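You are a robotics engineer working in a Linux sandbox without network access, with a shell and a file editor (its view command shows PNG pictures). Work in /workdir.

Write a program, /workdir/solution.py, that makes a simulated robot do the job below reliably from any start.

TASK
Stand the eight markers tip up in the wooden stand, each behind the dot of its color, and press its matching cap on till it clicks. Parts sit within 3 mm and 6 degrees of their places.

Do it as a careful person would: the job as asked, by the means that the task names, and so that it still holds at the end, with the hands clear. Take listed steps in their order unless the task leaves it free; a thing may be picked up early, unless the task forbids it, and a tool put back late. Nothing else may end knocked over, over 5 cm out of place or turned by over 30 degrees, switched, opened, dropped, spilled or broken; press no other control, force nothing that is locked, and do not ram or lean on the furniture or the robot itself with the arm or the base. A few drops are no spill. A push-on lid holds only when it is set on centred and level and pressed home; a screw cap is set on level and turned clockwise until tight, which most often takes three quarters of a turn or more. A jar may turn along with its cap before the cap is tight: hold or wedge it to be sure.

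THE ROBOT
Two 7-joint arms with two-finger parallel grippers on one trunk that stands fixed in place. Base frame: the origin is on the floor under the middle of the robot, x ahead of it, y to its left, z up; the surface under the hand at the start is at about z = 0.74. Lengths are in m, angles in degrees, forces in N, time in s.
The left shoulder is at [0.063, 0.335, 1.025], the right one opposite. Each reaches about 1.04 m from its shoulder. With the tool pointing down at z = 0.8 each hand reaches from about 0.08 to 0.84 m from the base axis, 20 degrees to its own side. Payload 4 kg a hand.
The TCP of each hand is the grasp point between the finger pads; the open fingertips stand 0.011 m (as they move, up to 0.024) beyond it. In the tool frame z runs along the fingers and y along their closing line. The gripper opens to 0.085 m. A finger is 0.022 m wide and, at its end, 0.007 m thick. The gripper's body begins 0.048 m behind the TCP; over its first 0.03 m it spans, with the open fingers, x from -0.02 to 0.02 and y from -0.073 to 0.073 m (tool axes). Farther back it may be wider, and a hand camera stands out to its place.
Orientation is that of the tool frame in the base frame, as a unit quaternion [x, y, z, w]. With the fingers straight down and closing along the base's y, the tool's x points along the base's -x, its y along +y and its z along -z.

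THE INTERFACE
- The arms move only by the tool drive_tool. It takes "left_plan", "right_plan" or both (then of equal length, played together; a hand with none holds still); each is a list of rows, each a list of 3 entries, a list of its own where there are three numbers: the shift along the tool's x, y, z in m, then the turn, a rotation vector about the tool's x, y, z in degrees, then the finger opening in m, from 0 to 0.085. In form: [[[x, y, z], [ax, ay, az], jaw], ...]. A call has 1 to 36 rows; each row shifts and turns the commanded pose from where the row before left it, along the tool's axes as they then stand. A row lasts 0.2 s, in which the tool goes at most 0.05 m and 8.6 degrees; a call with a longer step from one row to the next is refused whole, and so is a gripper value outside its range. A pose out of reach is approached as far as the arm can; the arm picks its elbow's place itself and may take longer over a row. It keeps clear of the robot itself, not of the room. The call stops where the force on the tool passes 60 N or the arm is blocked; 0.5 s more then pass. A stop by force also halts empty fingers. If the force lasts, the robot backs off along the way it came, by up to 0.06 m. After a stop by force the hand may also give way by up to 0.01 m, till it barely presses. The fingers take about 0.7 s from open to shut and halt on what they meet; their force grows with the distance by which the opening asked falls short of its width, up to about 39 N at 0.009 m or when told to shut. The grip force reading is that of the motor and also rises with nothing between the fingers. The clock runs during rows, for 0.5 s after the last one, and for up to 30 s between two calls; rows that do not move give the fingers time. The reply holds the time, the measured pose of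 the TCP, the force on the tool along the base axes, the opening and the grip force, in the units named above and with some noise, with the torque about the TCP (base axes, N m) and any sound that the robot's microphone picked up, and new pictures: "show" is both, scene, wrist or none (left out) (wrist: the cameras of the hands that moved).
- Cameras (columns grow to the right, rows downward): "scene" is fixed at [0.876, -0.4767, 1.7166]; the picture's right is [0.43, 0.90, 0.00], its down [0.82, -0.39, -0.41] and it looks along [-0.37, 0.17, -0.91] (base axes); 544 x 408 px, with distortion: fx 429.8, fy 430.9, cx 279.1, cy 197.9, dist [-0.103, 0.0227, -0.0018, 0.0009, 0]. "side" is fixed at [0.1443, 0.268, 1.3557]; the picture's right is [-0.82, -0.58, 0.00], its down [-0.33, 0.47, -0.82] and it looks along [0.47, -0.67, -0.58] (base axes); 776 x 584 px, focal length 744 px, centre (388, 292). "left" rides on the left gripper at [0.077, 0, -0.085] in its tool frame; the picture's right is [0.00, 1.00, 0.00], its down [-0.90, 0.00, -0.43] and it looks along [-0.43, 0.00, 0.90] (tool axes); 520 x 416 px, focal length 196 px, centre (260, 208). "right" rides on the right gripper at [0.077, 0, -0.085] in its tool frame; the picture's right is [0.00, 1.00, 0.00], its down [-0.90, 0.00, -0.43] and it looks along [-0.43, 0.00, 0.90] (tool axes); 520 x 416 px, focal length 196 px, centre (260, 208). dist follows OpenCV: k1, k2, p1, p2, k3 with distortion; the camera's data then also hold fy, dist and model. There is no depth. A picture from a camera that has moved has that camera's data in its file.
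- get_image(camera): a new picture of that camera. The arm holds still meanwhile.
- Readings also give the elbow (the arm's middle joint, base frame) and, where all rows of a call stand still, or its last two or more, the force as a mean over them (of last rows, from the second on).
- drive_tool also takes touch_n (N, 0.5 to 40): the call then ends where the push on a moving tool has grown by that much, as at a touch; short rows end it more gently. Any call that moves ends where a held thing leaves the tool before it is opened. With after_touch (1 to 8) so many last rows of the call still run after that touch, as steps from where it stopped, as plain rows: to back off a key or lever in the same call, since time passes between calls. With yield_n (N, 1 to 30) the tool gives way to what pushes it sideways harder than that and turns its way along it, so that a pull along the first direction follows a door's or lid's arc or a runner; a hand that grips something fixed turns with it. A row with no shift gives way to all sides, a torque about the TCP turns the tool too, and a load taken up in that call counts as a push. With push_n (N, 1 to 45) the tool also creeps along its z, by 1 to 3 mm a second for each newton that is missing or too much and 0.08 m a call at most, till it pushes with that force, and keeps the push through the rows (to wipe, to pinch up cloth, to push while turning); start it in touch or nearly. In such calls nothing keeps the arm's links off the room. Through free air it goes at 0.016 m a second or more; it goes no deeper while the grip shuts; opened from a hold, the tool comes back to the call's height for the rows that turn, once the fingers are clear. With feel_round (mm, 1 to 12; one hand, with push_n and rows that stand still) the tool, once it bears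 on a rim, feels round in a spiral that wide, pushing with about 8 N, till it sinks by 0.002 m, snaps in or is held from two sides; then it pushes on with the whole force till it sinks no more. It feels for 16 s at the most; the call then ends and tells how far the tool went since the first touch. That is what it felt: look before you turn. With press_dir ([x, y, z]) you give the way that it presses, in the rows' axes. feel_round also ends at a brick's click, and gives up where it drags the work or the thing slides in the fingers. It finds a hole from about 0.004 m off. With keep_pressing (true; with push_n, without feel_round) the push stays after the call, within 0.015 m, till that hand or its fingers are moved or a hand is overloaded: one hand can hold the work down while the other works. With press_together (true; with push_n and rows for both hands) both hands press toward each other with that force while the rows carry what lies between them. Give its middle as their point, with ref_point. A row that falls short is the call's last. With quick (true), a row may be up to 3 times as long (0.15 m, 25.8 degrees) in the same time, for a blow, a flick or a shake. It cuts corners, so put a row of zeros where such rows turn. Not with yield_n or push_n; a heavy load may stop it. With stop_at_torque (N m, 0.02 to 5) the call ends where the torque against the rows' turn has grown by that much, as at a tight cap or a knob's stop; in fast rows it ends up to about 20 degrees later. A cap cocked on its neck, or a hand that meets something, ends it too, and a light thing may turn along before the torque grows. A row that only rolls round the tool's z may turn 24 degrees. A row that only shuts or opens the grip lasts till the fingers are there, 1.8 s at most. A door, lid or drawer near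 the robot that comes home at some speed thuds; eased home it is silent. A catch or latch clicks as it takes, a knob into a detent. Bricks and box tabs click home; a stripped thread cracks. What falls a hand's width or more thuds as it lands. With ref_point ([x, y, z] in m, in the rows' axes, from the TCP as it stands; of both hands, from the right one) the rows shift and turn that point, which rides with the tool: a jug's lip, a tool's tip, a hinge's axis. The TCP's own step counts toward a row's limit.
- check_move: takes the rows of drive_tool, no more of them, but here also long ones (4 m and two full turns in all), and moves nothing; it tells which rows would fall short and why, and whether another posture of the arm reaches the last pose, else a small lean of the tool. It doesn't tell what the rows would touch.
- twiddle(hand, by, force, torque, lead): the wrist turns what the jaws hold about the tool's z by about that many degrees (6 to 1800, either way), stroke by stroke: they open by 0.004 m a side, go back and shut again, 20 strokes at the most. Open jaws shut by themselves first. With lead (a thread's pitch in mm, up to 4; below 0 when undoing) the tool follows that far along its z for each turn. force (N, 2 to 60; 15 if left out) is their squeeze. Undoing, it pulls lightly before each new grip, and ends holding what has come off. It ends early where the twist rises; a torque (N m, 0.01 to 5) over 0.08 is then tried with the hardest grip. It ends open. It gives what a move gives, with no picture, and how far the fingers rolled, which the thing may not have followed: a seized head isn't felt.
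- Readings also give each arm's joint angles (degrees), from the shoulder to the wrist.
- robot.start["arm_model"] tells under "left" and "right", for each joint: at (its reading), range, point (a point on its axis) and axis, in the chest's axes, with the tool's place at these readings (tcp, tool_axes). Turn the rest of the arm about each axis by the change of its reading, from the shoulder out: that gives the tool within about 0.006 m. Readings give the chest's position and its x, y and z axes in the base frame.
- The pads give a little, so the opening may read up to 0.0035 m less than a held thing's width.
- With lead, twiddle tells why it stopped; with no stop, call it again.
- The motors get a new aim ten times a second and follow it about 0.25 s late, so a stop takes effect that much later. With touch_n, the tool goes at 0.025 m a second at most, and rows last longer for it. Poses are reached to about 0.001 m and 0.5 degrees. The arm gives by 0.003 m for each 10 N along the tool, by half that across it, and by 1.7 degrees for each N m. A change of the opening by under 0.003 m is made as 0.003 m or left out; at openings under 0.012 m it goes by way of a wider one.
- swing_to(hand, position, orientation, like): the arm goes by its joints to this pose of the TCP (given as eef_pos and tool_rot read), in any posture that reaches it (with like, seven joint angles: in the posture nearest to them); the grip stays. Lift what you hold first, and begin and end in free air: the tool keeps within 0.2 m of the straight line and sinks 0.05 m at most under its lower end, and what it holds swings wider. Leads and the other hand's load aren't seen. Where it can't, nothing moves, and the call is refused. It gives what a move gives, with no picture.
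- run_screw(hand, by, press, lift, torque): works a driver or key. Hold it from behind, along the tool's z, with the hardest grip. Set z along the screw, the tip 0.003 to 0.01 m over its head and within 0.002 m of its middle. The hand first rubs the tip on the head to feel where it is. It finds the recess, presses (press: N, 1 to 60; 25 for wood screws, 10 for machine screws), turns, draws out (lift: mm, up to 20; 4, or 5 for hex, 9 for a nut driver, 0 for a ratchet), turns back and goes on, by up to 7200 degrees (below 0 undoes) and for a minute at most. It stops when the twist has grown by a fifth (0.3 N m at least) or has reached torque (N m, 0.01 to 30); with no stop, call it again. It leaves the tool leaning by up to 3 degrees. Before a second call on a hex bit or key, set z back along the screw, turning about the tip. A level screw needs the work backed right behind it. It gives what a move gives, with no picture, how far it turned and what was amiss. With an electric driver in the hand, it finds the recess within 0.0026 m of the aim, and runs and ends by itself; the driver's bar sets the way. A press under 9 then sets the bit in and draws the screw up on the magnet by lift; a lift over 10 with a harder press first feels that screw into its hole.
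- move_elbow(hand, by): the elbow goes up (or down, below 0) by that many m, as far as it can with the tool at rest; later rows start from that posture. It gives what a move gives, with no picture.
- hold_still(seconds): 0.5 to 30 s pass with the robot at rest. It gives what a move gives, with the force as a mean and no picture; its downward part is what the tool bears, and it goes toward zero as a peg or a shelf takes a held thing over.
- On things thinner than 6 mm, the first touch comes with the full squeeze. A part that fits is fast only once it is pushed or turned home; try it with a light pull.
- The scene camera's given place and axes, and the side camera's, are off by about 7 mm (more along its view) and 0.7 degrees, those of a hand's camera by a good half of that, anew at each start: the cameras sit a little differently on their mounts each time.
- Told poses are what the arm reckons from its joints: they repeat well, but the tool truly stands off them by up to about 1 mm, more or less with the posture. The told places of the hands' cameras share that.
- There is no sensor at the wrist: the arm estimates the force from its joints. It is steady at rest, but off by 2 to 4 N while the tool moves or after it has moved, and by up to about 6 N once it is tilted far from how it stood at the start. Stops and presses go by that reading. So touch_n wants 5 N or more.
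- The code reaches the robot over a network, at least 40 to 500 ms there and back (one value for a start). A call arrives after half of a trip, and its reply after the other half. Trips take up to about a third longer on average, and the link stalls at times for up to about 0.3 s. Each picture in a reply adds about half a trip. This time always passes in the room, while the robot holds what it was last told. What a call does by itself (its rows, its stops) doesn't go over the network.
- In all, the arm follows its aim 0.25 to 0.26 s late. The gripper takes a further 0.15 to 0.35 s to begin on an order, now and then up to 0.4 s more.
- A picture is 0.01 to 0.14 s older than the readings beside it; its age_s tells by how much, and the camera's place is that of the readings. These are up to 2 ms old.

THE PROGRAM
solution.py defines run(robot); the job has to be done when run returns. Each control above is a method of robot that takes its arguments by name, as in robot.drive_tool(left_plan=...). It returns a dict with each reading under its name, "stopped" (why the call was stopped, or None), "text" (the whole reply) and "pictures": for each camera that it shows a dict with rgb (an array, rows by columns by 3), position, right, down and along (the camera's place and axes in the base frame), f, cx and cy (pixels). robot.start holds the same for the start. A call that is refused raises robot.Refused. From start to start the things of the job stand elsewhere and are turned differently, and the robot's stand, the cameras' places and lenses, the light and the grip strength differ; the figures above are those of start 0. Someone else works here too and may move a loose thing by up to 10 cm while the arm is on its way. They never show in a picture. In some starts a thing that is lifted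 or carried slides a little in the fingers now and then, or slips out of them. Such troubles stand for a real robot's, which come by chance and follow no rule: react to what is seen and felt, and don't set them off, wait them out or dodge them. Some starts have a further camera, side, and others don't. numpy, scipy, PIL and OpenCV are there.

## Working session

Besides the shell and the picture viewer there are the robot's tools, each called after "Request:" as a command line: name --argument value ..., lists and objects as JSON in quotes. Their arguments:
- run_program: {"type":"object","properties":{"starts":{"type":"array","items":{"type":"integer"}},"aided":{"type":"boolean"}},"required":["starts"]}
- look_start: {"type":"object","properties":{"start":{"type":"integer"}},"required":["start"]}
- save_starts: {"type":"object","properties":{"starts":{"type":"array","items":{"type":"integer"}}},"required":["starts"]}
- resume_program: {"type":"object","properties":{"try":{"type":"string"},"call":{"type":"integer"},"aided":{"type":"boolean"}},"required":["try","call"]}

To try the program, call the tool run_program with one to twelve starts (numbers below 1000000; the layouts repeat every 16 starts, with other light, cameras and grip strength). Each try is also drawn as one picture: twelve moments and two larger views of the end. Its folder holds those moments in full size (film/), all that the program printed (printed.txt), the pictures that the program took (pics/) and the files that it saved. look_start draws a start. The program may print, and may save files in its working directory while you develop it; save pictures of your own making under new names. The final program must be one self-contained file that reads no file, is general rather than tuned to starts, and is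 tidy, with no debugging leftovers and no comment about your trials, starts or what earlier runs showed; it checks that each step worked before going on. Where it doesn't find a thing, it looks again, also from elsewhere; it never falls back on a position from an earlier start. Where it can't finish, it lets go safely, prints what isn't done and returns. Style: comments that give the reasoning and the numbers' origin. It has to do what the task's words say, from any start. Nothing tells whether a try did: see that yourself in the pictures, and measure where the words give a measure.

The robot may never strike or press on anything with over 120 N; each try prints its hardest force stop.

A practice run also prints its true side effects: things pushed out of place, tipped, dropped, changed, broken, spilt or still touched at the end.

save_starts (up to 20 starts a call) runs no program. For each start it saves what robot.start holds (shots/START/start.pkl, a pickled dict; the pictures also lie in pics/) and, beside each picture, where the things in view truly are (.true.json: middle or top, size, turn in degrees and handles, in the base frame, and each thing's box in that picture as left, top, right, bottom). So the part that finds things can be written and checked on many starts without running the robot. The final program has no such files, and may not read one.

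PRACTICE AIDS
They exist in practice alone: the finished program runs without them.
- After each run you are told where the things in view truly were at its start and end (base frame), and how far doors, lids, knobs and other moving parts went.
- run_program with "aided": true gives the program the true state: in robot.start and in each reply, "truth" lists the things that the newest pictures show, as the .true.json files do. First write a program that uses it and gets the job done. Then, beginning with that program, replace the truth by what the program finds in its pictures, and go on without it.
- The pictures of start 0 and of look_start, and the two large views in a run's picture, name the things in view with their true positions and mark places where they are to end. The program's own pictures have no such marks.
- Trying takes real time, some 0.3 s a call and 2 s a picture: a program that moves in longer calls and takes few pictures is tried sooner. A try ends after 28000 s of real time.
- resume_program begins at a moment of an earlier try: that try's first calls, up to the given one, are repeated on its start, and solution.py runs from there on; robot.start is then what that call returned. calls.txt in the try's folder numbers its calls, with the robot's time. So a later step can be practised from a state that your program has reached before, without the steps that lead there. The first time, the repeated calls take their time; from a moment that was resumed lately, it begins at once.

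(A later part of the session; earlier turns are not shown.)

```bash
cd /workdir && sed -n 420,830p solution.py
```

```text
        paint, white = self.like(colour, 2 * MM), self.like('white', 2 * MM)
        probes = [(paint, s * MM, 0) for s in (-54, -13, -4, 5, 43)]
        probes += [(white, s * MM, 0) for s in (-40, -27, 19, 29)]
        other = 1 - white
        probes += [(other, s * MM, side * 14 * MM) for s in (-33, 24) for side in (-1, 1)]
        # The white bands look alike from both ends, about a point 6 mm behind the middle.
        return [Thing('marker', colour, pos + (way - 1) * 6 * MM * axis, way * axis)
                for pos, axis in self.best_places(probes, range(0, 360, 4), 2) for way in (1, -1)]

    def cap_spots(self, colour, on_table=True):
        """Blots of this colour and of a cap's size, with bare table or else anything around them."""
        paint = self.like(colour, 4 * MM)
        around = self.like('table') if on_table else 1 - paint
        probes = [(paint, 0, 0)] * 6 + [(around, *level(a)[:2] * 27 * MM) for a in range(0, 360, 45)]
        return [pos for pos, _ in self.best_places(probes, [0], 3)]

    def sheets(self):
        """The lower edges (two points each) of the big white sheets that lean on easels."""
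        logs = np.log(cv2.blur(self.rgb, (3, 3)) * self.palette.gain + 25)
        tint, table = logs - logs.mean(-1, keepdims=True), np.log(self.palette.table + 25)
        paper = np.linalg.norm(tint, axis=-1) < np.linalg.norm(tint - table + table.mean(), axis=-1)
        paper = np.uint8(self.wider(paper & self.seen & (self.like('white') > 0.4), 8 * MM))
        edges = []
        for contour in cv2.findContours(paper, cv2.RETR_EXTERNAL, cv2.CHAIN_APPROX_SIMPLE)[0]:
            if cv2.contourArea(contour) * self.CELL ** 2 < 0.01:    # less than 10 by 10 cm
                continue
            corners = cv2.approxPolyDP(cv2.convexHull(contour), 3, True)[:, 0] * self.CELL + self.low
            # The hull runs anticlockwise, so its edge toward the robot is the one running to -y.
            start, end = max(zip(corners, np.roll(corners, -1, axis=0)), key=lambda e: e[0][1] - e[1][1])
            edges.append((np.r_[start, self.height], np.r_[end, self.height]))
        return edges

    def wider(self, mask, width):
        """The mask without what is narrower than this."""
        square = np.ones((round(width / self.CELL),) * 2, np.uint8)
        return cv2.morphologyEx(np.uint8(mask), cv2.MORPH_OPEN, square) > 0

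    def distances(self, mask):
        """From each cell to the nearest cell of the mask."""
        return cv2.distanceTransform(np.uint8(~mask), cv2.DIST_L2, 5) * self.CELL

    def read(self, layer, points):
        cells = np.rint((points[..., :2] - self.low) / self.CELL).astype(int)
        cells = np.clip(cells, 0, np.array(layer.shape[::-1]) - 1)
        return layer[cells[..., 1], cells[..., 0]]


# ---------------------------------------------------------------- the hand and what it may hit
SHOULDER = np.array([0.063, -0.335, 1.025])
UPPER_ARM, FOREARM, HAND = 0.42, 0.314, 0.31    # from the arm's model: to the elbow, wrist and TCP
WRIST_REACH = 0.285, 0.715              # from the shoulder, short of the elbow's two ends
OPEN = 32 * MM                          # to take a part: 7 mm to spare on either side
AJAR = 26 * MM                          # to let go of it between its neighbours
ROOMY, TIGHT = 7 * MM, 1.5 * MM         # the clearance that is sought, and the least accepted


@dataclass
class Pose:
    """A pose of the TCP. With all angles 0 the fingers point down and the camera is on the
    robot's side. lean swings the fingertips toward the heading yaw, tilt to its left. yaw is
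    never wrapped, so that the last joint is turned the way that it can go."""
    pos: np.ndarray
    yaw: float
    lean: float = 0.0
    tilt: float = 0.0

    @property
    def angles(self):
        return np.array([self.yaw, self.lean, self.tilt], float)

    @property
    def axes(self):
        return Rotation.from_euler('ZXY', [self.yaw, self.tilt, 180 - self.lean], degrees=True).as_matrix()

    def moved(self, shift):
        return replace(self, pos=self.pos + shift)

    def at_height(self, z):
        return self.moved((z - self.pos[2]) * UP)

    def placing(self, local, target):
        """The same bearing, with this point of the tool frame on the target."""
        return replace(self, pos=target - self.axes @ local)

    def toward(self, goal, step, turn=7.0):
        """The poses from here (left out) to the goal, at most step and turn apart."""
        change = goal.angles - self.angles
        count = int(max(np.linalg.norm(goal.pos - self.pos) / step, np.linalg.norm(change) / turn)) + 1
        return [Pose(self.pos + share * (goal.pos - self.pos), *(self.angles + share * change))
                for share in np.arange(1, count + 1) / count]

    @property
    def wrist(self):
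        return self.pos - HAND * self.axes[:, 2] - SHOULDER

    def reachable(self):
        # The last joint reads about -155 + yaw - 0.8 * (the arm's heading), and ends at +-175.
        return (WRIST_REACH[0] < np.linalg.norm(self.wrist) < WRIST_REACH[1]
                and abs(self.yaw - 155 - 0.8 * heading_of(self.wrist)) < 160)

    def within_reach(self):
        """The pose, drawn toward the middle of the arm's range as far as need be."""
        way = np.array([0.5, SHOULDER[1], self.pos[2]]) - self.pos
        poses = (self.moved(share * way) for share in np.linspace(0, 1, 41))
        return next((pose for pose in poses if pose.reachable()), self)

    def bend(self):
        """The least angle between forearm and hand, wherever the elbow is. Near 0 the wrist may
        flip over, and the last joint then ends at other headings."""
        span = np.linalg.norm(self.wrist)
        slant = np.arccos((FOREARM ** 2 + span ** 2 - UPPER_ARM ** 2) / (2 * FOREARM * span))
        return angle_between(self.wrist / span, self.axes[:, 2]) - np.degrees(slant)


def through(stops, step, turn=7.0):
    return [pose for start, end in zip(stops, stops[1:]) for pose in start.toward(end, step, turn)]


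def block(low, high, step):
    lines = [np.linspace(a, b, 2 + int(abs(b - a) / step)) for a, b in zip(low, high)]
    return np.stack(np.meshgrid(*lines), axis=-1).reshape(-1, 3)


def drum(radius, start, end, step):
    ring = np.array([radius * level(a) for a in np.arange(0, 360, np.degrees(step / radius))])
    return np.vstack([ring + z * UP for z in np.linspace(start, end, 2 + int(abs(end - start) / step))])


@functools.lru_cache
def hand_points(opening):
    """Points on the two pads and on the rest of the hand, in the tool frame. The sizes (mm) are
    the given ones and, farther back, read from pictures of the hand."""
    inner, tip = opening / 2 / MM, finger_length(opening) / MM
    pad = np.vstack([block((-11, inner, tip - back), (11, inner + 7 + back / 6, tip - back), 6)
                     for back in np.linspace(0, 38, 7)])
    depths = np.linspace(tip - 42, -100, 11)
    widths = np.interp(depths, [-100, -70, tip - 46, tip - 38], [45, 62 + inner / 4, inner + 30, inner + 13])
    links = np.vstack([block((-18, inner, z), (18, y, z), 12) for z, y in zip(depths, widths)])
    rest = np.vstack([links, links * [1, -1, 1], drum(38, -50, -260, 14), drum(55, -260, -360, 25),
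                      block((-55, -20, -120), (-30, 20, -85), 12),     # the plug
                      block((65, -13, -115), (95, 13, -85), 10),       # the camera
                      block((30, -45, -168), (75, 45, -120), 16)])     # its mount
    return np.vstack([pad, pad * [1, -1, 1]]) * MM, rest * MM


class Room:
    """Everything that stands on the table, as rounded boxes and as patches (chart, distances to
    the patch, its height). All of it is solid down to the table, so a hand that comes straight
    down is nowhere tighter than at its goal."""

    def __init__(self, table, things, sheets, patches):
        self.table, self.patches = table, patches
        boxes = []
        for thing in things:
            across = np.cross(UP, thing.axis) if thing.lying else np.cross(thing.axis, Y)
            axes = np.array([thing.axis, unit(across), np.cross(thing.axis, unit(across))])
            if thing.kind == 'stand':
                half = np.r_[STAND_HALF, STAND_HEIGHT / 2]
                boxes.append((thing.pos - half[2] * UP, axes, half, 0))
            else:
                boxes.append((thing.pos, axes, (HALF_LENGTH[thing.kind] - 6 * MM) * X, RADIUS[thing.kind]))
        for start, end in sheets:
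            # A sheet is 0.3 m long and leans back by some 30 degrees; it's taken as steeper.
            along = unit(end - start)
            back = np.cross(UP, along)
            rise = np.sin(np.radians(25)) * back + np.cos(np.radians(25)) * UP
            behind = np.cross(rise, along)
            boxes.append(((start + end) / 2 + 0.15 * rise + 0.05 * behind, np.array([along, rise, behind]),
                          [np.linalg.norm(end - start) / 2, 0.15, 0.05], 0))
        self.boxes = boxes

    def distance(self, points):
        least = 1.0
        for chart, distances, height in self.patches:
            above = np.maximum(points[:, 2] - self.table - height, 0)
            least = min(least, np.hypot(chart.read(distances, points), above).min())
        for centre, axes, half, rounding in self.boxes:
            beyond = np.abs((points - centre) @ axes.T) - half
            least = min(least, (np.linalg.norm(np.maximum(beyond, 0), axis=1)
                                + np.minimum(beyond.max(1), 0)).min() - rounding)
        return least

    def clearance(self, pose, opening, held=None):
        """How near the hand and its load come to anything. The pads are known well and have to
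        work close to the table; the rest of the hand is given 3 mm more."""
        pads, rest = (pose.pos + points @ pose.axes.T for points in hand_points(round(opening, 3)))
        if pads[:, 2].min() < self.table + 0.5 * MM:
            return -1.0
        least = min(self.distance(pads), self.distance(rest) - 3 * MM, rest[:, 2].min() - self.table - 3 * MM)
        if held:
            spine = held.carried(pose.pos, pose.axes).at(np.linspace(-1, 1, 12) * HALF_LENGTH[held.kind])
            least = min(least, self.distance(spine) - RADIUS[held.kind])
        return least


def lowest(pose, opening, held=None):
    """The height of the lowest point of the hand and its load."""
    points = list(hand_points(round(opening, 3)))
    if held:
        points.append(held.at(np.array([-1, 1]) * HALF_LENGTH[held.kind]) - RADIUS[held.kind] * pose.axes[2])
    return pose.pos[2] + (np.vstack(points) @ pose.axes[2]).min()


def lean_for(held, elevation):
    """The lean that makes a held thing point so many degrees above the hand's heading."""
    return (elevation - np.degrees(np.arctan2(-held.axis[2], -held.axis[0])) + 180) % 360 - 180


def corner_point(lean, depth):
    """Where the axis of a lying thing crosses the pads (22 mm wide, ending 24 mm beyond the TCP)
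    when their lowest corner is depth below it: the middle of that line."""
    x = 6.4 * MM * lean / 45
    drop = (11 * MM - abs(x)) * abs(np.sin(np.radians(lean)))
    return np.array([x, 0, 24 * MM - (depth - drop) / np.cos(np.radians(lean))])


def same_headings(heading):
    return [yaw for yaw in heading % 360 + np.array([-360, 0, 360]) if -70 < yaw < 370]


@dataclass
class Grip:
    """A way to take a thing, in its own terms, so that it can follow a corrected sighting."""
    yaw: float                          # for a lying thing: about its heading, or the opposite
    lean: float
    pad: np.ndarray                     # the point of the tool frame ...
    along: float                        # ... that comes to this place on the thing's axis
    cost: float
    tilt: float = 0.0

    def pose(self, thing):
        yaw = self.yaw
        if thing.lying:
            yaw += (heading_of(thing.axis) - yaw + 90) % 180 - 90
        return Pose(thing.pos, yaw, self.lean, self.tilt).placing(self.pad, thing.at(self.along))

    def poses(self, thing):
        """That pose and, if the grip is one that turns the thing, the pose after the turn."""
        pose = self.pose(thing)
        return [pose, replace(pose.moved(0.08 * UP), lean=45)] if self.lean == -45 else [pose]


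def grips_for(thing, may_turn, raised=False):
    """All ways to take the thing. Those that let it be turned upright (if may_turn) cost least,
    then those with little lean. A unit of cost is worth about 10 degrees of lean."""
    depth = RADIUS[thing.kind] - 1.5 * MM       # the pads stay 1.5 mm off the table
    # A marker is held at its centre of mass. A cap is held near its closed end, so that its
    # mouth stands clear of the pads.
    along = -3 * MM if thing.kind == 'marker' else 6 * MM
    yaws = range(-30, 346, 15)
    if thing.lying:
        heading = heading_of(thing.axis)
        grips = [Grip(yaw, -45, corner_point(-45, depth), along, -6)
                 for yaw in same_headings(heading) if may_turn]
        # In a rack the pads stay between its pegs, 38 mm behind and 22 mm ahead of a marker's middle.
        slides = np.array([0, -8, 8, -16] + ([] if raised else [18, -30, 30, -46])) * MM
        # Tilted, the hand gets past something tall beside the thing, but one pad meets the table sooner.
        ways = itertools.product(same_headings(heading) + same_headings(heading + 180),
                                 (0, 10, -10, 20, -20, 30, -30, 40, -40), (0, 12, -12),
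                                 slides if thing.kind == 'marker' else [-along])
        return grips + [Grip(yaw, lean, corner_point(lean, depth - (0 if raised else abs(tilt) / 3 * MM)),
                             along + slide, abs(lean) / 10 + abs(tilt) / 2 + abs(slide) * 50, tilt)
                        for yaw, lean, tilt, slide in ways]
    # From above the pads cover the upper half of a cap, or a marker's upper white band.
    upper = 22 * MM if thing.kind == 'marker' else 10 * MM * np.sign(thing.axis[2])
    grips = [Grip(yaw, lean, 14 * MM * UP, upper, abs(lean) / 10)
             for yaw in yaws for lean in (0, 10, -10, 20, -20, 30, -30)]
    if thing.axis[2] < 0:                       # mouth up: to be laid down first
        grips += [Grip(yaw, -45, corner_point(45, depth), -3 * MM, -6) for yaw in yaws]
    return grips


# ---------------------------------------------------------------- the arm
class Setback(Exception):
    """A step didn't go as planned. Looking again may mend it."""


def measured_pose(reply, hand, near_yaw):
    pos, axes = tool_pose(reply, hand)
    yaw, tilt, pitch = Rotation.from_matrix(axes).as_euler('ZXY', degrees=True)
    return Pose(pos, near_yaw + (yaw - near_yaw + 180) % 360 - 180, (360 - pitch) % 360 - 180, tilt)


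def rows_along(poses, opening):
    return [[(a.axes.T @ (b.pos - a.pos)).tolist(),
             Rotation.from_matrix(a.axes.T @ b.axes).as_rotvec(degrees=True).tolist(), opening]
            for a, b in zip(poses, poses[1:])]


class Arm:
    """The right arm. Each call starts from the measured pose, so errors don't add up."""
    GUARD = 8                           # a touch: above the 2 to 4 N of error in the force reading

    def __init__(self, robot):
        self.robot, self.reply = robot, robot.start
        self.jaw, self.yaw = 0.085, 0.0
        self.clicked = False

    @property
    def pose(self):
        return measured_pose(self.reply, 'right', self.yaw)

    @property
    def width(self):
        return self.reply['right_gripper_width']

    @property
    def holding(self):
        return self.jaw == 0 and 11 * MM < self.width < 22 * MM

    @property
    def push(self):
        return self.reply['right_contact_force'][2]

    @property
    def joints(self):
        return self.reply['right_joint angles']

    @property
    def flipped(self):
        """Whether the shoulder or the wrist bends the other way, which turns its neighbours
        half round and toward their ends."""
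        return min(self.joints[1], self.joints[5]) < 0

    def rows(self, path):
        return rows_along([self.pose] + path, self.jaw)

    def drive(self, rows, **options):
        self.reply = self.robot.drive_tool(right_plan=rows, **options)
        heard = self.reply['text'].partition('heard')[2].partition('\n')[0]
        self.clicked |= 'snap' in heard or 'click' in heard

    def follow(self, path, **options):
        """Goes along the poses, one a row. Returns whether it got through without a stop."""
        rows = self.rows(path)
        for first in range(0, len(rows), 36):
            self.drive(rows[first:first + 36], **options)
            stretch = path[first:first + 36]
            self.yaw = stretch[-1].yaw
            if self.reply['stopped']:
                # Of the yaws along the way, that one was reached which matches the reading.
                self.yaw = min(stretch, key=lambda p: np.linalg.norm(p.axes - self.pose.axes)).yaw
                return False
        return True

    def is_at(self, goal, slack):
        """Half a degree counts like a millimetre, as in the arm's stated accuracy."""
        miss, twist = np.linalg.norm(self.pose.pos - goal.pos), abs(self.pose.angles - goal.angles).max()
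        return max(miss, 2 * twist * MM) < slack

    def can_follow(self, path):
        sparse = path[::-(len(path) // 30 + 1)][::-1]
        return 'fall short' not in self.robot.check_move(right_plan=self.rows(sparse))['text']

    def settle_at(self, goal):
        """Makes up for the millimetre by which a move misses its goal."""
        for _ in range(3):
            if self.is_at(goal, 0.6 * MM):
                break
            self.follow(self.pose.toward(goal, 10 * MM, 3))

    def shift(self, by, step=10 * MM):
        return self.follow(self.pose.toward(self.pose.moved(by), step))

    def lower_to(self, goal, gently=6 * MM):
        """Goes down to the goal, feeling for a touch; the last bit in small steps, since a stop
        takes a quarter of a second. Returns how far above the goal it ended."""
        near = goal.moved(gently * UP)
        path = self.pose.toward(near, 5 * MM) if self.pose.pos[2] > near.pos[2] else []
        self.follow(path + (path[-1] if path else self.pose).toward(goal, 1.5 * MM), touch_n=self.GUARD)
        return self.pose.pos[2] - goal.pos[2]

    def press(self, most):
        """Pushes down till a click is heard, the force is reached or the fingers slide, and then
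        takes the push off. The arm gives about 0.6 mm for each newton, so a step adds 5 N."""
        top, sent, sunk = self.pose.pos[2], 0, 0
        while not self.clicked and self.push < most and sunk < 8 * MM and sent < most * 0.9 * MM:
            self.shift(-3 * MM * UP, 1.6 * MM)
            sent, sunk = sent + 3 * MM, top - self.pose.pos[2]
        self.shift((sent - sunk) * UP)

    def set_jaw(self, opening):
        self.jaw = opening
        self.drive([[[0, 0, 0], [0, 0, 0], opening]])

    def snapshot(self):
        self.drive([[[0, 0, 0], [0, 0, 0], self.jaw]], show='wrist')
        return self.reply

    def swing(self, goal, joints):
        self.robot.move_elbow(hand='right', by=0.4)
        self.reply = self.robot.swing_to(hand='right', position=goal.pos.tolist(), like=joints,
                                         orientation=Rotation.from_matrix(goal.axes).as_quat().tolist())
        self.yaw = goal.yaw

    def park_left(self):
        """The left hand starts over the work. It waits high up, beyond its own shoulder."""
        start = measured_pose(self.reply, 'left', 0)
        path = start.toward(Pose(np.array([0.36, 0.55, max(start.pos[2], 1.1)]), 90), 40 * MM)
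        self.reply = self.robot.drive_tool(left_plan=rows_along([start] + path, 0.085))


# ---------------------------------------------------------------- what is where
AREA = (0.15, -0.95), (0.98, 0.20)      # the part of the table that the right arm can look at
GOOD, SURE = 0.55, 0.7                  # shares of an outline: a true fit confirms over 0.6, a false one less
GLIMPSE = 0.08                          # the share of its outline that shows the stand to be still there
ON_TABLE = shifts(10 * MM * X, 10 * MM * Y)


def best_of(things):
    best = max(things, key=lambda thing: thing.quality, default=None)
```

```bash
cd /workdir && sed -n 830,1240p solution.py
```

```text
    best = max(things, key=lambda thing: thing.quality, default=None)
    return best if best and best.quality > GOOD else None


def cap_guesses(colour, spots, floor):
    """Caps that stand or lie at these spots."""
    poses = [(HALF_LENGTH['cap'], UP)] + [(RADIUS['cap'], level(heading)) for heading in range(0, 180, 45)]
    return [Thing('cap', colour, np.r_[spot[:2], floor + rise], axis)
            for spot in spots for rise, axis in poses]


class Scene:
    """What the robot knows of the table. Parts go by the key (kind, colour)."""

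    def __init__(self, palette):
        self.palette = palette
        self.table = TABLE_Z
        self.stand = None
        self.slots = {}                 # colour: its place along the stand, as the dots tell
        self.loose = {}                 # key: the part as it was last seen
        self.placed = set()             # keys of the parts that are in their places
        self.sheets = []
        self.chart = self.to_anything = None
        self.racks, self.strangers = [], []     # as patches for the room

    def seat(self, kind, colour, stand=None):
        """The part as it will be in its place."""
        rise = HALF_LENGTH['marker'] - HOLE_DEPTH + (CAP_SEAT if kind == 'cap' else 0)
        pos = (stand or self.stand).at(HOLE_ROW, self.slots[colour]) + rise * UP
        return Thing(kind, colour, pos, UP, sunk=HOLE_DEPTH * (kind == 'marker'))

    def standing(self, but=None):
        return [self.seat(*key) for key in self.placed if key[1] != but]

    def raised(self, thing):
        """Whether the part lies on something, as in a rack, where its axis is 20 mm over the table."""
        return thing.lying and thing.pos[2] > self.table + 14 * MM

    def room(self, but=None, more=()):
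        """The obstacles, without the part that the hand is meant to touch."""
        things = [self.seat(*key) for key in self.placed if key != but]
        things += [thing for key, thing in self.loose.items() if key != but]
        # The map can't tell a rack from the parts on it; those are taken from its level top.
        raised = but in self.loose and self.raised(self.loose[but])
        things += list(more) + [self.stand] * bool(self.stand)
        return Room(self.table, things, self.sheets, self.strangers + ([] if raised else self.racks))

    # -- the stand
    def fit_stand(self, stand, views, **options):
        freedoms = ON_TABLE + turns(3 * UP) + shifts((1 if self.slots else 8) * MM * UP)
        if self.slots:
            stand = replace(stand, pos=np.r_[stand.pos[:2], self.table + STAND_HEIGHT])
        covers = [self.seat(*key, stand) for key in self.placed]
        stand = fit(stand, views, self.palette, freedoms, covers, **options)
        # The rows look alike when shifted by a place, but then the dots show other colours.
        votes = 0.0
        for colour, slot in self.slots.items():
            likeness = self.dot_likeness(stand, slot, views, covers)
            votes += likeness.pop(colour) - max(likeness.values())
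        return stand if votes > -0.5 else replace(stand, quality=0.0)

    def dot_likeness(self, stand, slot, views, covers=()):
        points = stand.at(DOT_ROW, slot) + 3 * MM * np.array([0 * X, X, Y, -X, -Y])
        pixels = np.vstack([view.sample(view.project(points)[None])[0][view.shows(points, view.clear(covers))]
                            for view in views])
        return {colour: self.palette.like(pixels, colour).mean() if len(pixels) else 0.0 for colour in PAINTS}

    def find_stand(self, views):
        """Looks where the stand was, and then everywhere. Returns it, or None."""
        stand = self.stand and best_of([self.fit_stand(self.stand, views, scrap=GLIMPSE)])
        if not stand:
            margin = MARGIN if self.slots else FIRST_MARGIN
            chart = Chart(views, self.palette, self.table + STAND_HEIGHT, AREA, margin=margin)
            stand = best_of([self.fit_stand(guess, views) for guess in chart.stands()])
        return stand

    def read_dots(self, views):
        likeness = [list(self.dot_likeness(self.stand, slot, views).values()) for slot in SLOTS]
        places, colours = linear_sum_assignment(likeness, maximize=True)
        self.slots = {list(PAINTS)[c]: SLOTS[p] for p, c in zip(places, colours)}

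    # -- markers and caps
    def covers(self, kind, colour):
        """What is left out of the search for a part. A marker's middle band looks like its cap."""
        marker = self.loose.get(('marker', colour))
        return self.standing() + ([marker] if marker and kind == 'cap' else [])

    def fit_marker(self, marker, views):
        covers, rest = self.standing(), self.table + RADIUS['marker']
        if not marker.lying:
            return fit(marker, views, self.palette, ON_TABLE, covers)
        freedoms = ON_TABLE + shifts(10 * MM * UP) + turns(10 * UP, 2 * np.cross(UP, marker.axis))
        marker = fit(marker, views, self.palette, freedoms, covers)
        if marker.pos[2] < rest + 4 * MM:
            # It lies on the bare table, whose height is known better than a picture can tell.
            flat = replace(marker, pos=np.r_[marker.pos[:2], rest], axis=level(heading_of(marker.axis)))
            flat = fit(flat, views, self.palette, ON_TABLE + turns(5 * UP), covers, reach=4)
            return flat if flat.quality > GOOD else marker
        return marker

    def fit_cap(self, cap, views):
        """A cap is too small for a picture to tell its distance, so its height is left as guessed."""
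        covers = self.covers('cap', cap.colour)
        cap = fit(cap, views, self.palette, ON_TABLE + (turns(30 * UP) if cap.lying else []), covers)
        if self.on_stand(cap.pos) != (cap.pos[2] > self.stand.pos[2]):      # in the wood or in the air
            return replace(cap, quality=0.0)
        top = cap.pos + HALF_LENGTH['cap'] * UP
        open_views = [view for view in views if not cap.lying and view.shows(top, view.clear(covers)).all()]
        if open_views:
            steepest = max(open_views, key=lambda view: unit(view.origin - top)[2])
            # From above, a closed end reads about 1 or more, and a mouth under 0.7.
            if (self.end_brightness(cap, steepest) > 0.85) != (cap.axis[2] > 0):
                return fit(replace(cap, axis=-cap.axis), views, self.palette, ON_TABLE, covers)
        return cap

    def on_stand(self, points, margin=0.0):
        return (np.abs((points - self.stand.pos) @ plan_axes(self.stand.axis)) < STAND_HALF + margin).all(-1)

    def guesses(self, key, views, chart):
        """Batches of poses to try for a part: where it was, where such parts usually are, and, if it
        is lost, where it may have fallen. The last takes several pictures, as heights matter."""
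        (kind, colour), last = key, self.loose.get(key)
        if last:
            yield [last]
        chart = chart or Chart(views, self.palette, self.table + 18 * MM, AREA, self.standing())
        if kind == 'marker':
            yield chart.markers(colour)
        else:
            yield cap_guesses(colour, chart.cap_spots(colour) + ([last.pos] if last else []), self.table)
        if len(views) == 1 or (last and last.quality > SURE):
            return
        if kind == 'marker':
            holes = [self.seat(kind, other) for other in PAINTS if (kind, other) not in self.placed]
            yield [replace(seat, colour=colour) for seat in holes]
        else:
            fallen, racks = [], Room(self.table, [], [], self.racks)
            # On the table, on the stand, in a rack or on the markers in it.
            for rise, in_rack in (0, False), (STAND_HEIGHT, False), (6 * MM, True), (20 * MM, True):
                chart = Chart(views, self.palette, self.table + rise + 18 * MM, AREA, self.covers(*key))
                spots = [spot for spot in chart.cap_spots(colour, on_table=False)
                         if not in_rack or racks.distance(spot[None] * [1, 1, 0]) == 0]
                fallen += cap_guesses(colour, spots, self.table + rise)
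            yield fallen

    def find(self, key, views, chart=None):
        """Tries guess after guess till one fits beyond doubt. Returns the best fit, or None."""
        fit_part, fits = self.fit_cap if key[0] == 'cap' else self.fit_marker, []
        foreign = Room(self.table, [], self.sheets, self.strangers)     # these bear the same paints
        for batch in self.guesses(key, views, chart):
            fits += [fit_part(guess, views) for guess in batch if foreign.distance(guess.pos[None]) > 0]
            if any(seen.quality > SURE for seen in fits):
                break
        return best_of(fits)

    def end_brightness(self, cap, view):
        """The darkest spot on the end that faces the camera, over the cap's side next to it.
        Even where light falls into the bore, some of it stays darker than a closed end."""
        way = np.sign((view.origin - cap.pos) @ cap.axis)
        front = unit(np.cross(cap.axis, np.cross(view.origin - cap.pos, cap.axis)) + 1e-9)
        side = np.cross(cap.axis, front)
        disc = np.array([r * MM * level(a)[:2] for r in (1.5, 3, 4.5) for a in range(0, 360, 30)])
        face = cap.at(way * HALF_LENGTH['cap']) + disc @ [front, side]
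        wall = cap.at(way * np.linspace(0, 14, 5) * MM) + 8 * MM * front
        face, wall = (view.sample(view.project(points)[None]).max(-1) for points in (face, wall))
        return face.min() / max(wall.mean(), 1)

    def is_seated(self, key, views):
        """Whether the pictures show the part upright in its place, within 3 mm. A cap may sit higher,
        or aslant by the 15 degrees that its bore allows: whether it is home is told by its click."""
        seat = self.seat(*key)
        freedoms = shifts(0.7 * MM * X, 0.7 * MM * Y, 8 * MM * UP) + turns(1.5 * X, 1.5 * Y)
        slack = [3 * MM, 3 * MM, 10 * MM if seat.kind == 'cap' else 3 * MM]

        def shown(guess, enough):
            seen = fit(guess, views, self.palette, freedoms, self.standing(but=key[1]))
            return seen.quality > enough and np.linalg.norm((seen.pos - guess.pos) / slack) < 1

        half, headings = HALF_LENGTH['cap'], range(0, 360, 45) if seat.kind == 'cap' else ()
        axes = [Rotation.from_rotvec(15 * level(heading), degrees=True).apply(UP) for heading in headings]
        aslant = [replace(seat, pos=seat.at(ASLANT - half) + half * axis, axis=axis) for axis in axes]
        return shown(seat, 0.42) or any(shown(guess, GOOD) for guess in aslant)

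    def find_sheets(self, views, margin=MARGIN):
        behind = (self.stand.pos[0], AREA[0][1]), AREA[1]
        chart = Chart(views, self.palette, self.table, behind, self.standing(), margin)
        self.sheets = chart.sheets() or self.sheets

    def read_table(self, views, wanted):
        """Takes stock: the easels, the clutter, the bare table and the wanted parts."""
        chart = Chart(views, self.palette, self.table + 18 * MM, AREA, self.standing())
        for key in wanted:
            found, last = self.find(key, views, chart), self.loose.get(key)
            if found and (not last or found.quality > min(SURE, last.quality)):     # else it may be hidden
                self.loose[key] = found
        self.find_sheets(views)
        taken = chart.like('table', 2 * MM) < 0.4
        lasting = taken.copy()          # the parts will move, and are kept track of by themselves
        for thing in self.loose.values():
            for point in thing.at(np.linspace(-1, 1, 7) * HALF_LENGTH[thing.kind]):
                lasting &= np.linalg.norm((chart.points - point)[..., :2], axis=-1) > 25 * MM
        self.chart, self.to_anything = chart, chart.distances(lasting)
        unknown = taken & chart.seen & ~self.on_stand(chart.points, 12 * MM)
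        for start, end in self.sheets:
            along, back = np.moveaxis((chart.points - start) @ plan_axes(unit(end - start)), -1, 0)
            unknown &= (back < -15 * MM) | (along < -0.08) | (along > np.linalg.norm(end - start) + 0.08)
        # The patch that reaches the chart's near border is the floor.
        labels = cv2.connectedComponents(np.uint8(chart.wider(unknown, 12 * MM)))[1]
        solid = ~np.isin(labels, np.r_[0, labels[:, 0]])
        # What is wider than any part is taken for a rack with markers in it, 26 mm high.
        self.racks = [(chart, chart.distances(chart.wider(solid, 30 * MM)), 26 * MM)]
        if not self.strangers and len(self.loose) == 2 * len(PAINTS):
            # What stands apart from all the parts isn't ours, and may be as tall as a bottle.
            for thing in self.loose.values():
                solid &= np.linalg.norm(chart.points - thing.pos, axis=-1) > 0.085
            self.strangers = [(chart, chart.distances(solid), 0.15)]


# ---------------------------------------------------------------- the job
CAMERA = np.array([0.077, 0, -0.085])   # its place in the tool frame
SURVEYS = (0.55, 0.40, 0.66)            # the x of the lines along which the table is looked over
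SURVEY_Z = 1.0                          # and their height, which no other move needs to pass
ROUGHLY = 40 * MM                       # how well the hand has to reach a place to look from
HOVER = 55 * MM                         # over a grip: the part is in full view between the fingers
ENTRY = 27 * MM                         # how far a marker goes into its hole, and a cap over the tip
MOST_LEAN = {'marker': 60, 'cap': 36}   # of the hand, when it sets a part in its place


class Missing(Exception):
    """Something wasn't found, from any of the places to look from."""


class Job:
    def __init__(self, robot):
        self.robot, self.arm = robot, Arm(robot)
        self.scene = Scene(None)
        self.mount = np.zeros(6)
        self.held = None                # the part in the fingers, in the tool frame
        self.oriented = set()           # lying caps whose mouth end is known
        self.snapped = set()            # caps that were heard to click
        self.setbacks = 0               # in the present step ...
        self.tried = []                 # ... and the points where its part was missed, laid or pressed
        self.dice = np.random.default_rng(0)

    # -- getting about
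    def overhead(self, pose):
        """The pose, raised so that hand and load pass over all that may stand on the table:
        caps (38 mm) or, later, capped markers (139 mm)."""
        floor = self.scene.table + (152 if self.scene.placed else 55) * MM
        return pose.moved(max(0, floor - lowest(pose, OPEN, self.held)) * UP)

    def route(self, goal):
        """Up, across as low as is safe, and down."""
        start, room = self.arm.pose, self.scene.room()
        stops = [start, goal]
        if abs(goal.yaw - start.yaw) > 30:      # turned while it leans, the hand would pass the flip
            stops[1:1] = [Pose(end.pos, end.yaw).at_height(SURVEY_Z).within_reach() for end in stops]
        across = [start] + through(stops, 25 * MM, 12)
        z = max(start.pos[2], goal.pos[2])
        if np.linalg.norm((goal.pos - start.pos)[:2]) > 0.08:   # things may have been moved meanwhile
            z = max(z, *(self.overhead(pose.at_height(z)).pos[2] for pose in across))
        if np.linalg.norm((goal.pos - start.pos)[:2]) > 5 * MM or abs(goal.angles - start.angles).max() > 5:
            while z < 1.15 and any(room.clearance(p.at_height(z), OPEN, self.held) < 10 * MM for p in across):
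                z += 15 * MM
        stops = [stop.at_height(z) for stop in stops]
        # A still row at each corner keeps the arm, which lags, from cutting it.
        return (start.toward(stops[0], 25 * MM) + stops[:1] + through(stops, 40 * MM)
                + stops[-1:] + stops[-1].toward(goal, 25 * MM))

    def go(self, goal, slack=4 * MM):
        for _ in range(2):
            unhindered = self.arm.follow(self.route(goal))
            self.check_hold()
            if not unhindered:
                raise Setback(self.arm.reply['stopped'])
            if self.arm.is_at(goal, slack):
                return
        raise Setback('the arm fell short')

    def unflip(self):
        """Swings a flipped shoulder or wrist back. With the upper arm nearly upright and the hand
        nearly in line with the forearm, this moves the empty fingers by no more than 0.12 m."""
        straight = Pose(np.array([0.5, SHOULDER[1], 0.98]), 90, 0, -30)
        self.go(straight, ROUGHLY)
        self.arm.swing(straight, [0, 10, 0, 120, 0, 20, -87])

    def ease_wrist(self):
        """The wrist bends by 117 degrees at most, and by 0.08 more for each millimetre that a hand
        rises while it leans far out. So such a hand is straightened, as far as there is room."""
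        pose, room = self.arm.pose, self.scene.room()
        if abs(pose.lean) > 15 and self.arm.joints[5] + 0.08 * (SURVEY_Z - pose.pos[2]) / MM > 115:
            def free(step):
                return (room.clearance(step, OPEN, self.held) > ROOMY
                        and lowest(step, OPEN, self.held) > self.scene.table + ROOMY)
            self.arm.follow(list(itertools.takewhile(free, pose.toward(Pose(pose.pos, pose.yaw), 25 * MM))))

    def check_hold(self):
        if self.held and not self.arm.holding:
            lost, self.held = self.held, None
            self.arm.jaw = OPEN
            raise Setback(f'the {lost.colour} {lost.kind} slipped out')

    def rank(self, options, room, opening):
        """options: (cost, poses, choice). Returns the best few that are within reach and, at least
        with the fingers ajar, clear. There is a charge for each millimetre of clearance that they lack
        at this opening, and for the risk of a flip. Setbacks shuffle the costs a bit."""
        options = [(cost + self.dice.random() * max(0, self.setbacks - 1), *rest) for cost, *rest in options]
        ranked = []
        for cost, poses, choice in sorted(options, key=lambda option: option[0]):
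            if len(ranked) >= 4 and cost >= ranked[3][0]:
                break
            if all(pose.reachable() and self.overhead(pose).reachable() for pose in poses):
                gap = min(room.clearance(pose, opening) for pose in poses)
                if gap >= TIGHT or all(room.clearance(pose, AJAR) >= TIGHT for pose in poses):
                    flip_risk = np.interp(min(pose.bend() for pose in poses), [10, 25], [5, 0])
                    cost += max(0, ROOMY - gap) / MM + flip_risk
                    ranked.append((cost, poses, choice))
                    ranked.sort(key=lambda option: option[0])
        return ranked

    def choose(self, options, room, opening=OPEN):
        """The best choice whose first pose the arm says it can go to."""
        for _, poses, choice in self.rank(options, room, opening):
            if self.arm.can_follow(self.route(poses[0])):
                return choice
        raise Setback('no room for the hand')

    def hovers(self, goal, low):
        """The heights over the goal to look from: from afar, first from above everything."""
        high = self.overhead(goal).pos[2] - goal.pos[2]
        far = np.linalg.norm((goal.pos - self.arm.pose.pos)[:2]) > 0.08
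        return [high, low] if far and high > low + 20 * MM else [low]

    # -- looking
    def load(self):
        pose = self.arm.pose
        return [self.held.carried(pose.pos, pose.axes)] if self.held else []

    def picture(self):
        view = View(self.arm.snapshot(), self.mount)
        self.check_hold()
        if self.held:
            self.check_grip(view)
            view.load = self.load()
        return view

    def viewpoint(self, target, yaw, lean, off, distance):
        """A safe pose that has the target in view, so many degrees off the fingers' direction."""
        room = self.scene.room()
        ray = np.array([-np.sin(np.radians(off)), 0, np.cos(np.radians(off))])
        for extra in np.arange(0, 0.2, 0.01):
            pose = Pose(target, yaw, lean).placing(CAMERA + (distance + extra) * ray, target)
            if room.clearance(pose, OPEN) > 15 * MM and lowest(pose, OPEN) > self.scene.table + 45 * MM:
                break
        return pose

    def picture_from(self, pose):
        self.go(pose, ROUGHLY)
        return self.picture()

    def look(self):
        """Takes a picture and, if it shows the stand well, makes sure that this is still there."""
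        view, scene = self.picture(), self.scene
        points = outline(scene.stand, view.origin)[0]
        rays = view.origin - points
        well_seen = (unit(rays)[:, 2] > 0.35) & (np.linalg.norm(rays, axis=1) < 0.33)
        if np.mean(well_seen & view.shows(points, view.clear(scene.standing()))) > GLIMPSE:
            last, found, pose = scene.stand, scene.find_stand([view]), self.arm.pose
            if found:
                scene.stand = found
            else:
                self.survey_until(lambda: True)
            if np.linalg.norm(scene.stand.at(0, SLOTS) - last.at(0, SLOTS), axis=1).max() > 6 * MM:
                raise Setback('the stand has moved')
            if not found:
                self.go(pose, ROUGHLY)
        return view

    def check_grip(self, view):
        """Measures how the part sits in the fingers. It can only slide and turn between the pads."""
        x, y, z = view.tool[1].T
        freedoms = shifts(3 * MM * x, 0.7 * MM * y, 3 * MM * z) + turns(4 * y)
        for reach, enough in (2, 0.45), (16, 0.3):      # mostly it is where it was
            seen = fit(self.held.carried(*view.tool), [view], self.scene.palette, freedoms, reach=reach)
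            if seen.quality > enough:
                self.held = seen.seen_from(*view.tool)
                return
        self.held = replace(self.held, quality=0.0)

    def sweep(self, x):
        """Pictures of the table with the camera's wide side along x; they overlap by a marker's length."""
        ys = sorted(np.linspace(-0.70, 0.04, 5), reverse=self.arm.pose.pos[1] > SHOULDER[1])
        return [self.picture_from(Pose(np.array([x, y, SURVEY_Z]), 90).within_reach()) for y in ys]

    def wanted(self):
        keys = [(kind, colour) for kind in ('marker', 'cap') for colour in PAINTS]
        return [key for key in keys if key not in self.scene.placed
                and not (self.held and key == (self.held.kind, self.held.colour))]

    def survey_until(self, satisfied):
        """Looks the table over, if need be from several lines; after more setbacks, from another first."""
        scene = self.scene
        for x in np.roll(SURVEYS, self.setbacks // 2):
            views = self.sweep(x)
            stand = scene.find_stand(views)
            if stand:
                scene.stand = stand
                scene.read_table(views, self.wanted())
                self.oriented.clear()
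                if satisfied():
                    return
        raise Missing('it is nowhere to be seen' if stand else 'the stand is nowhere to be seen')
```

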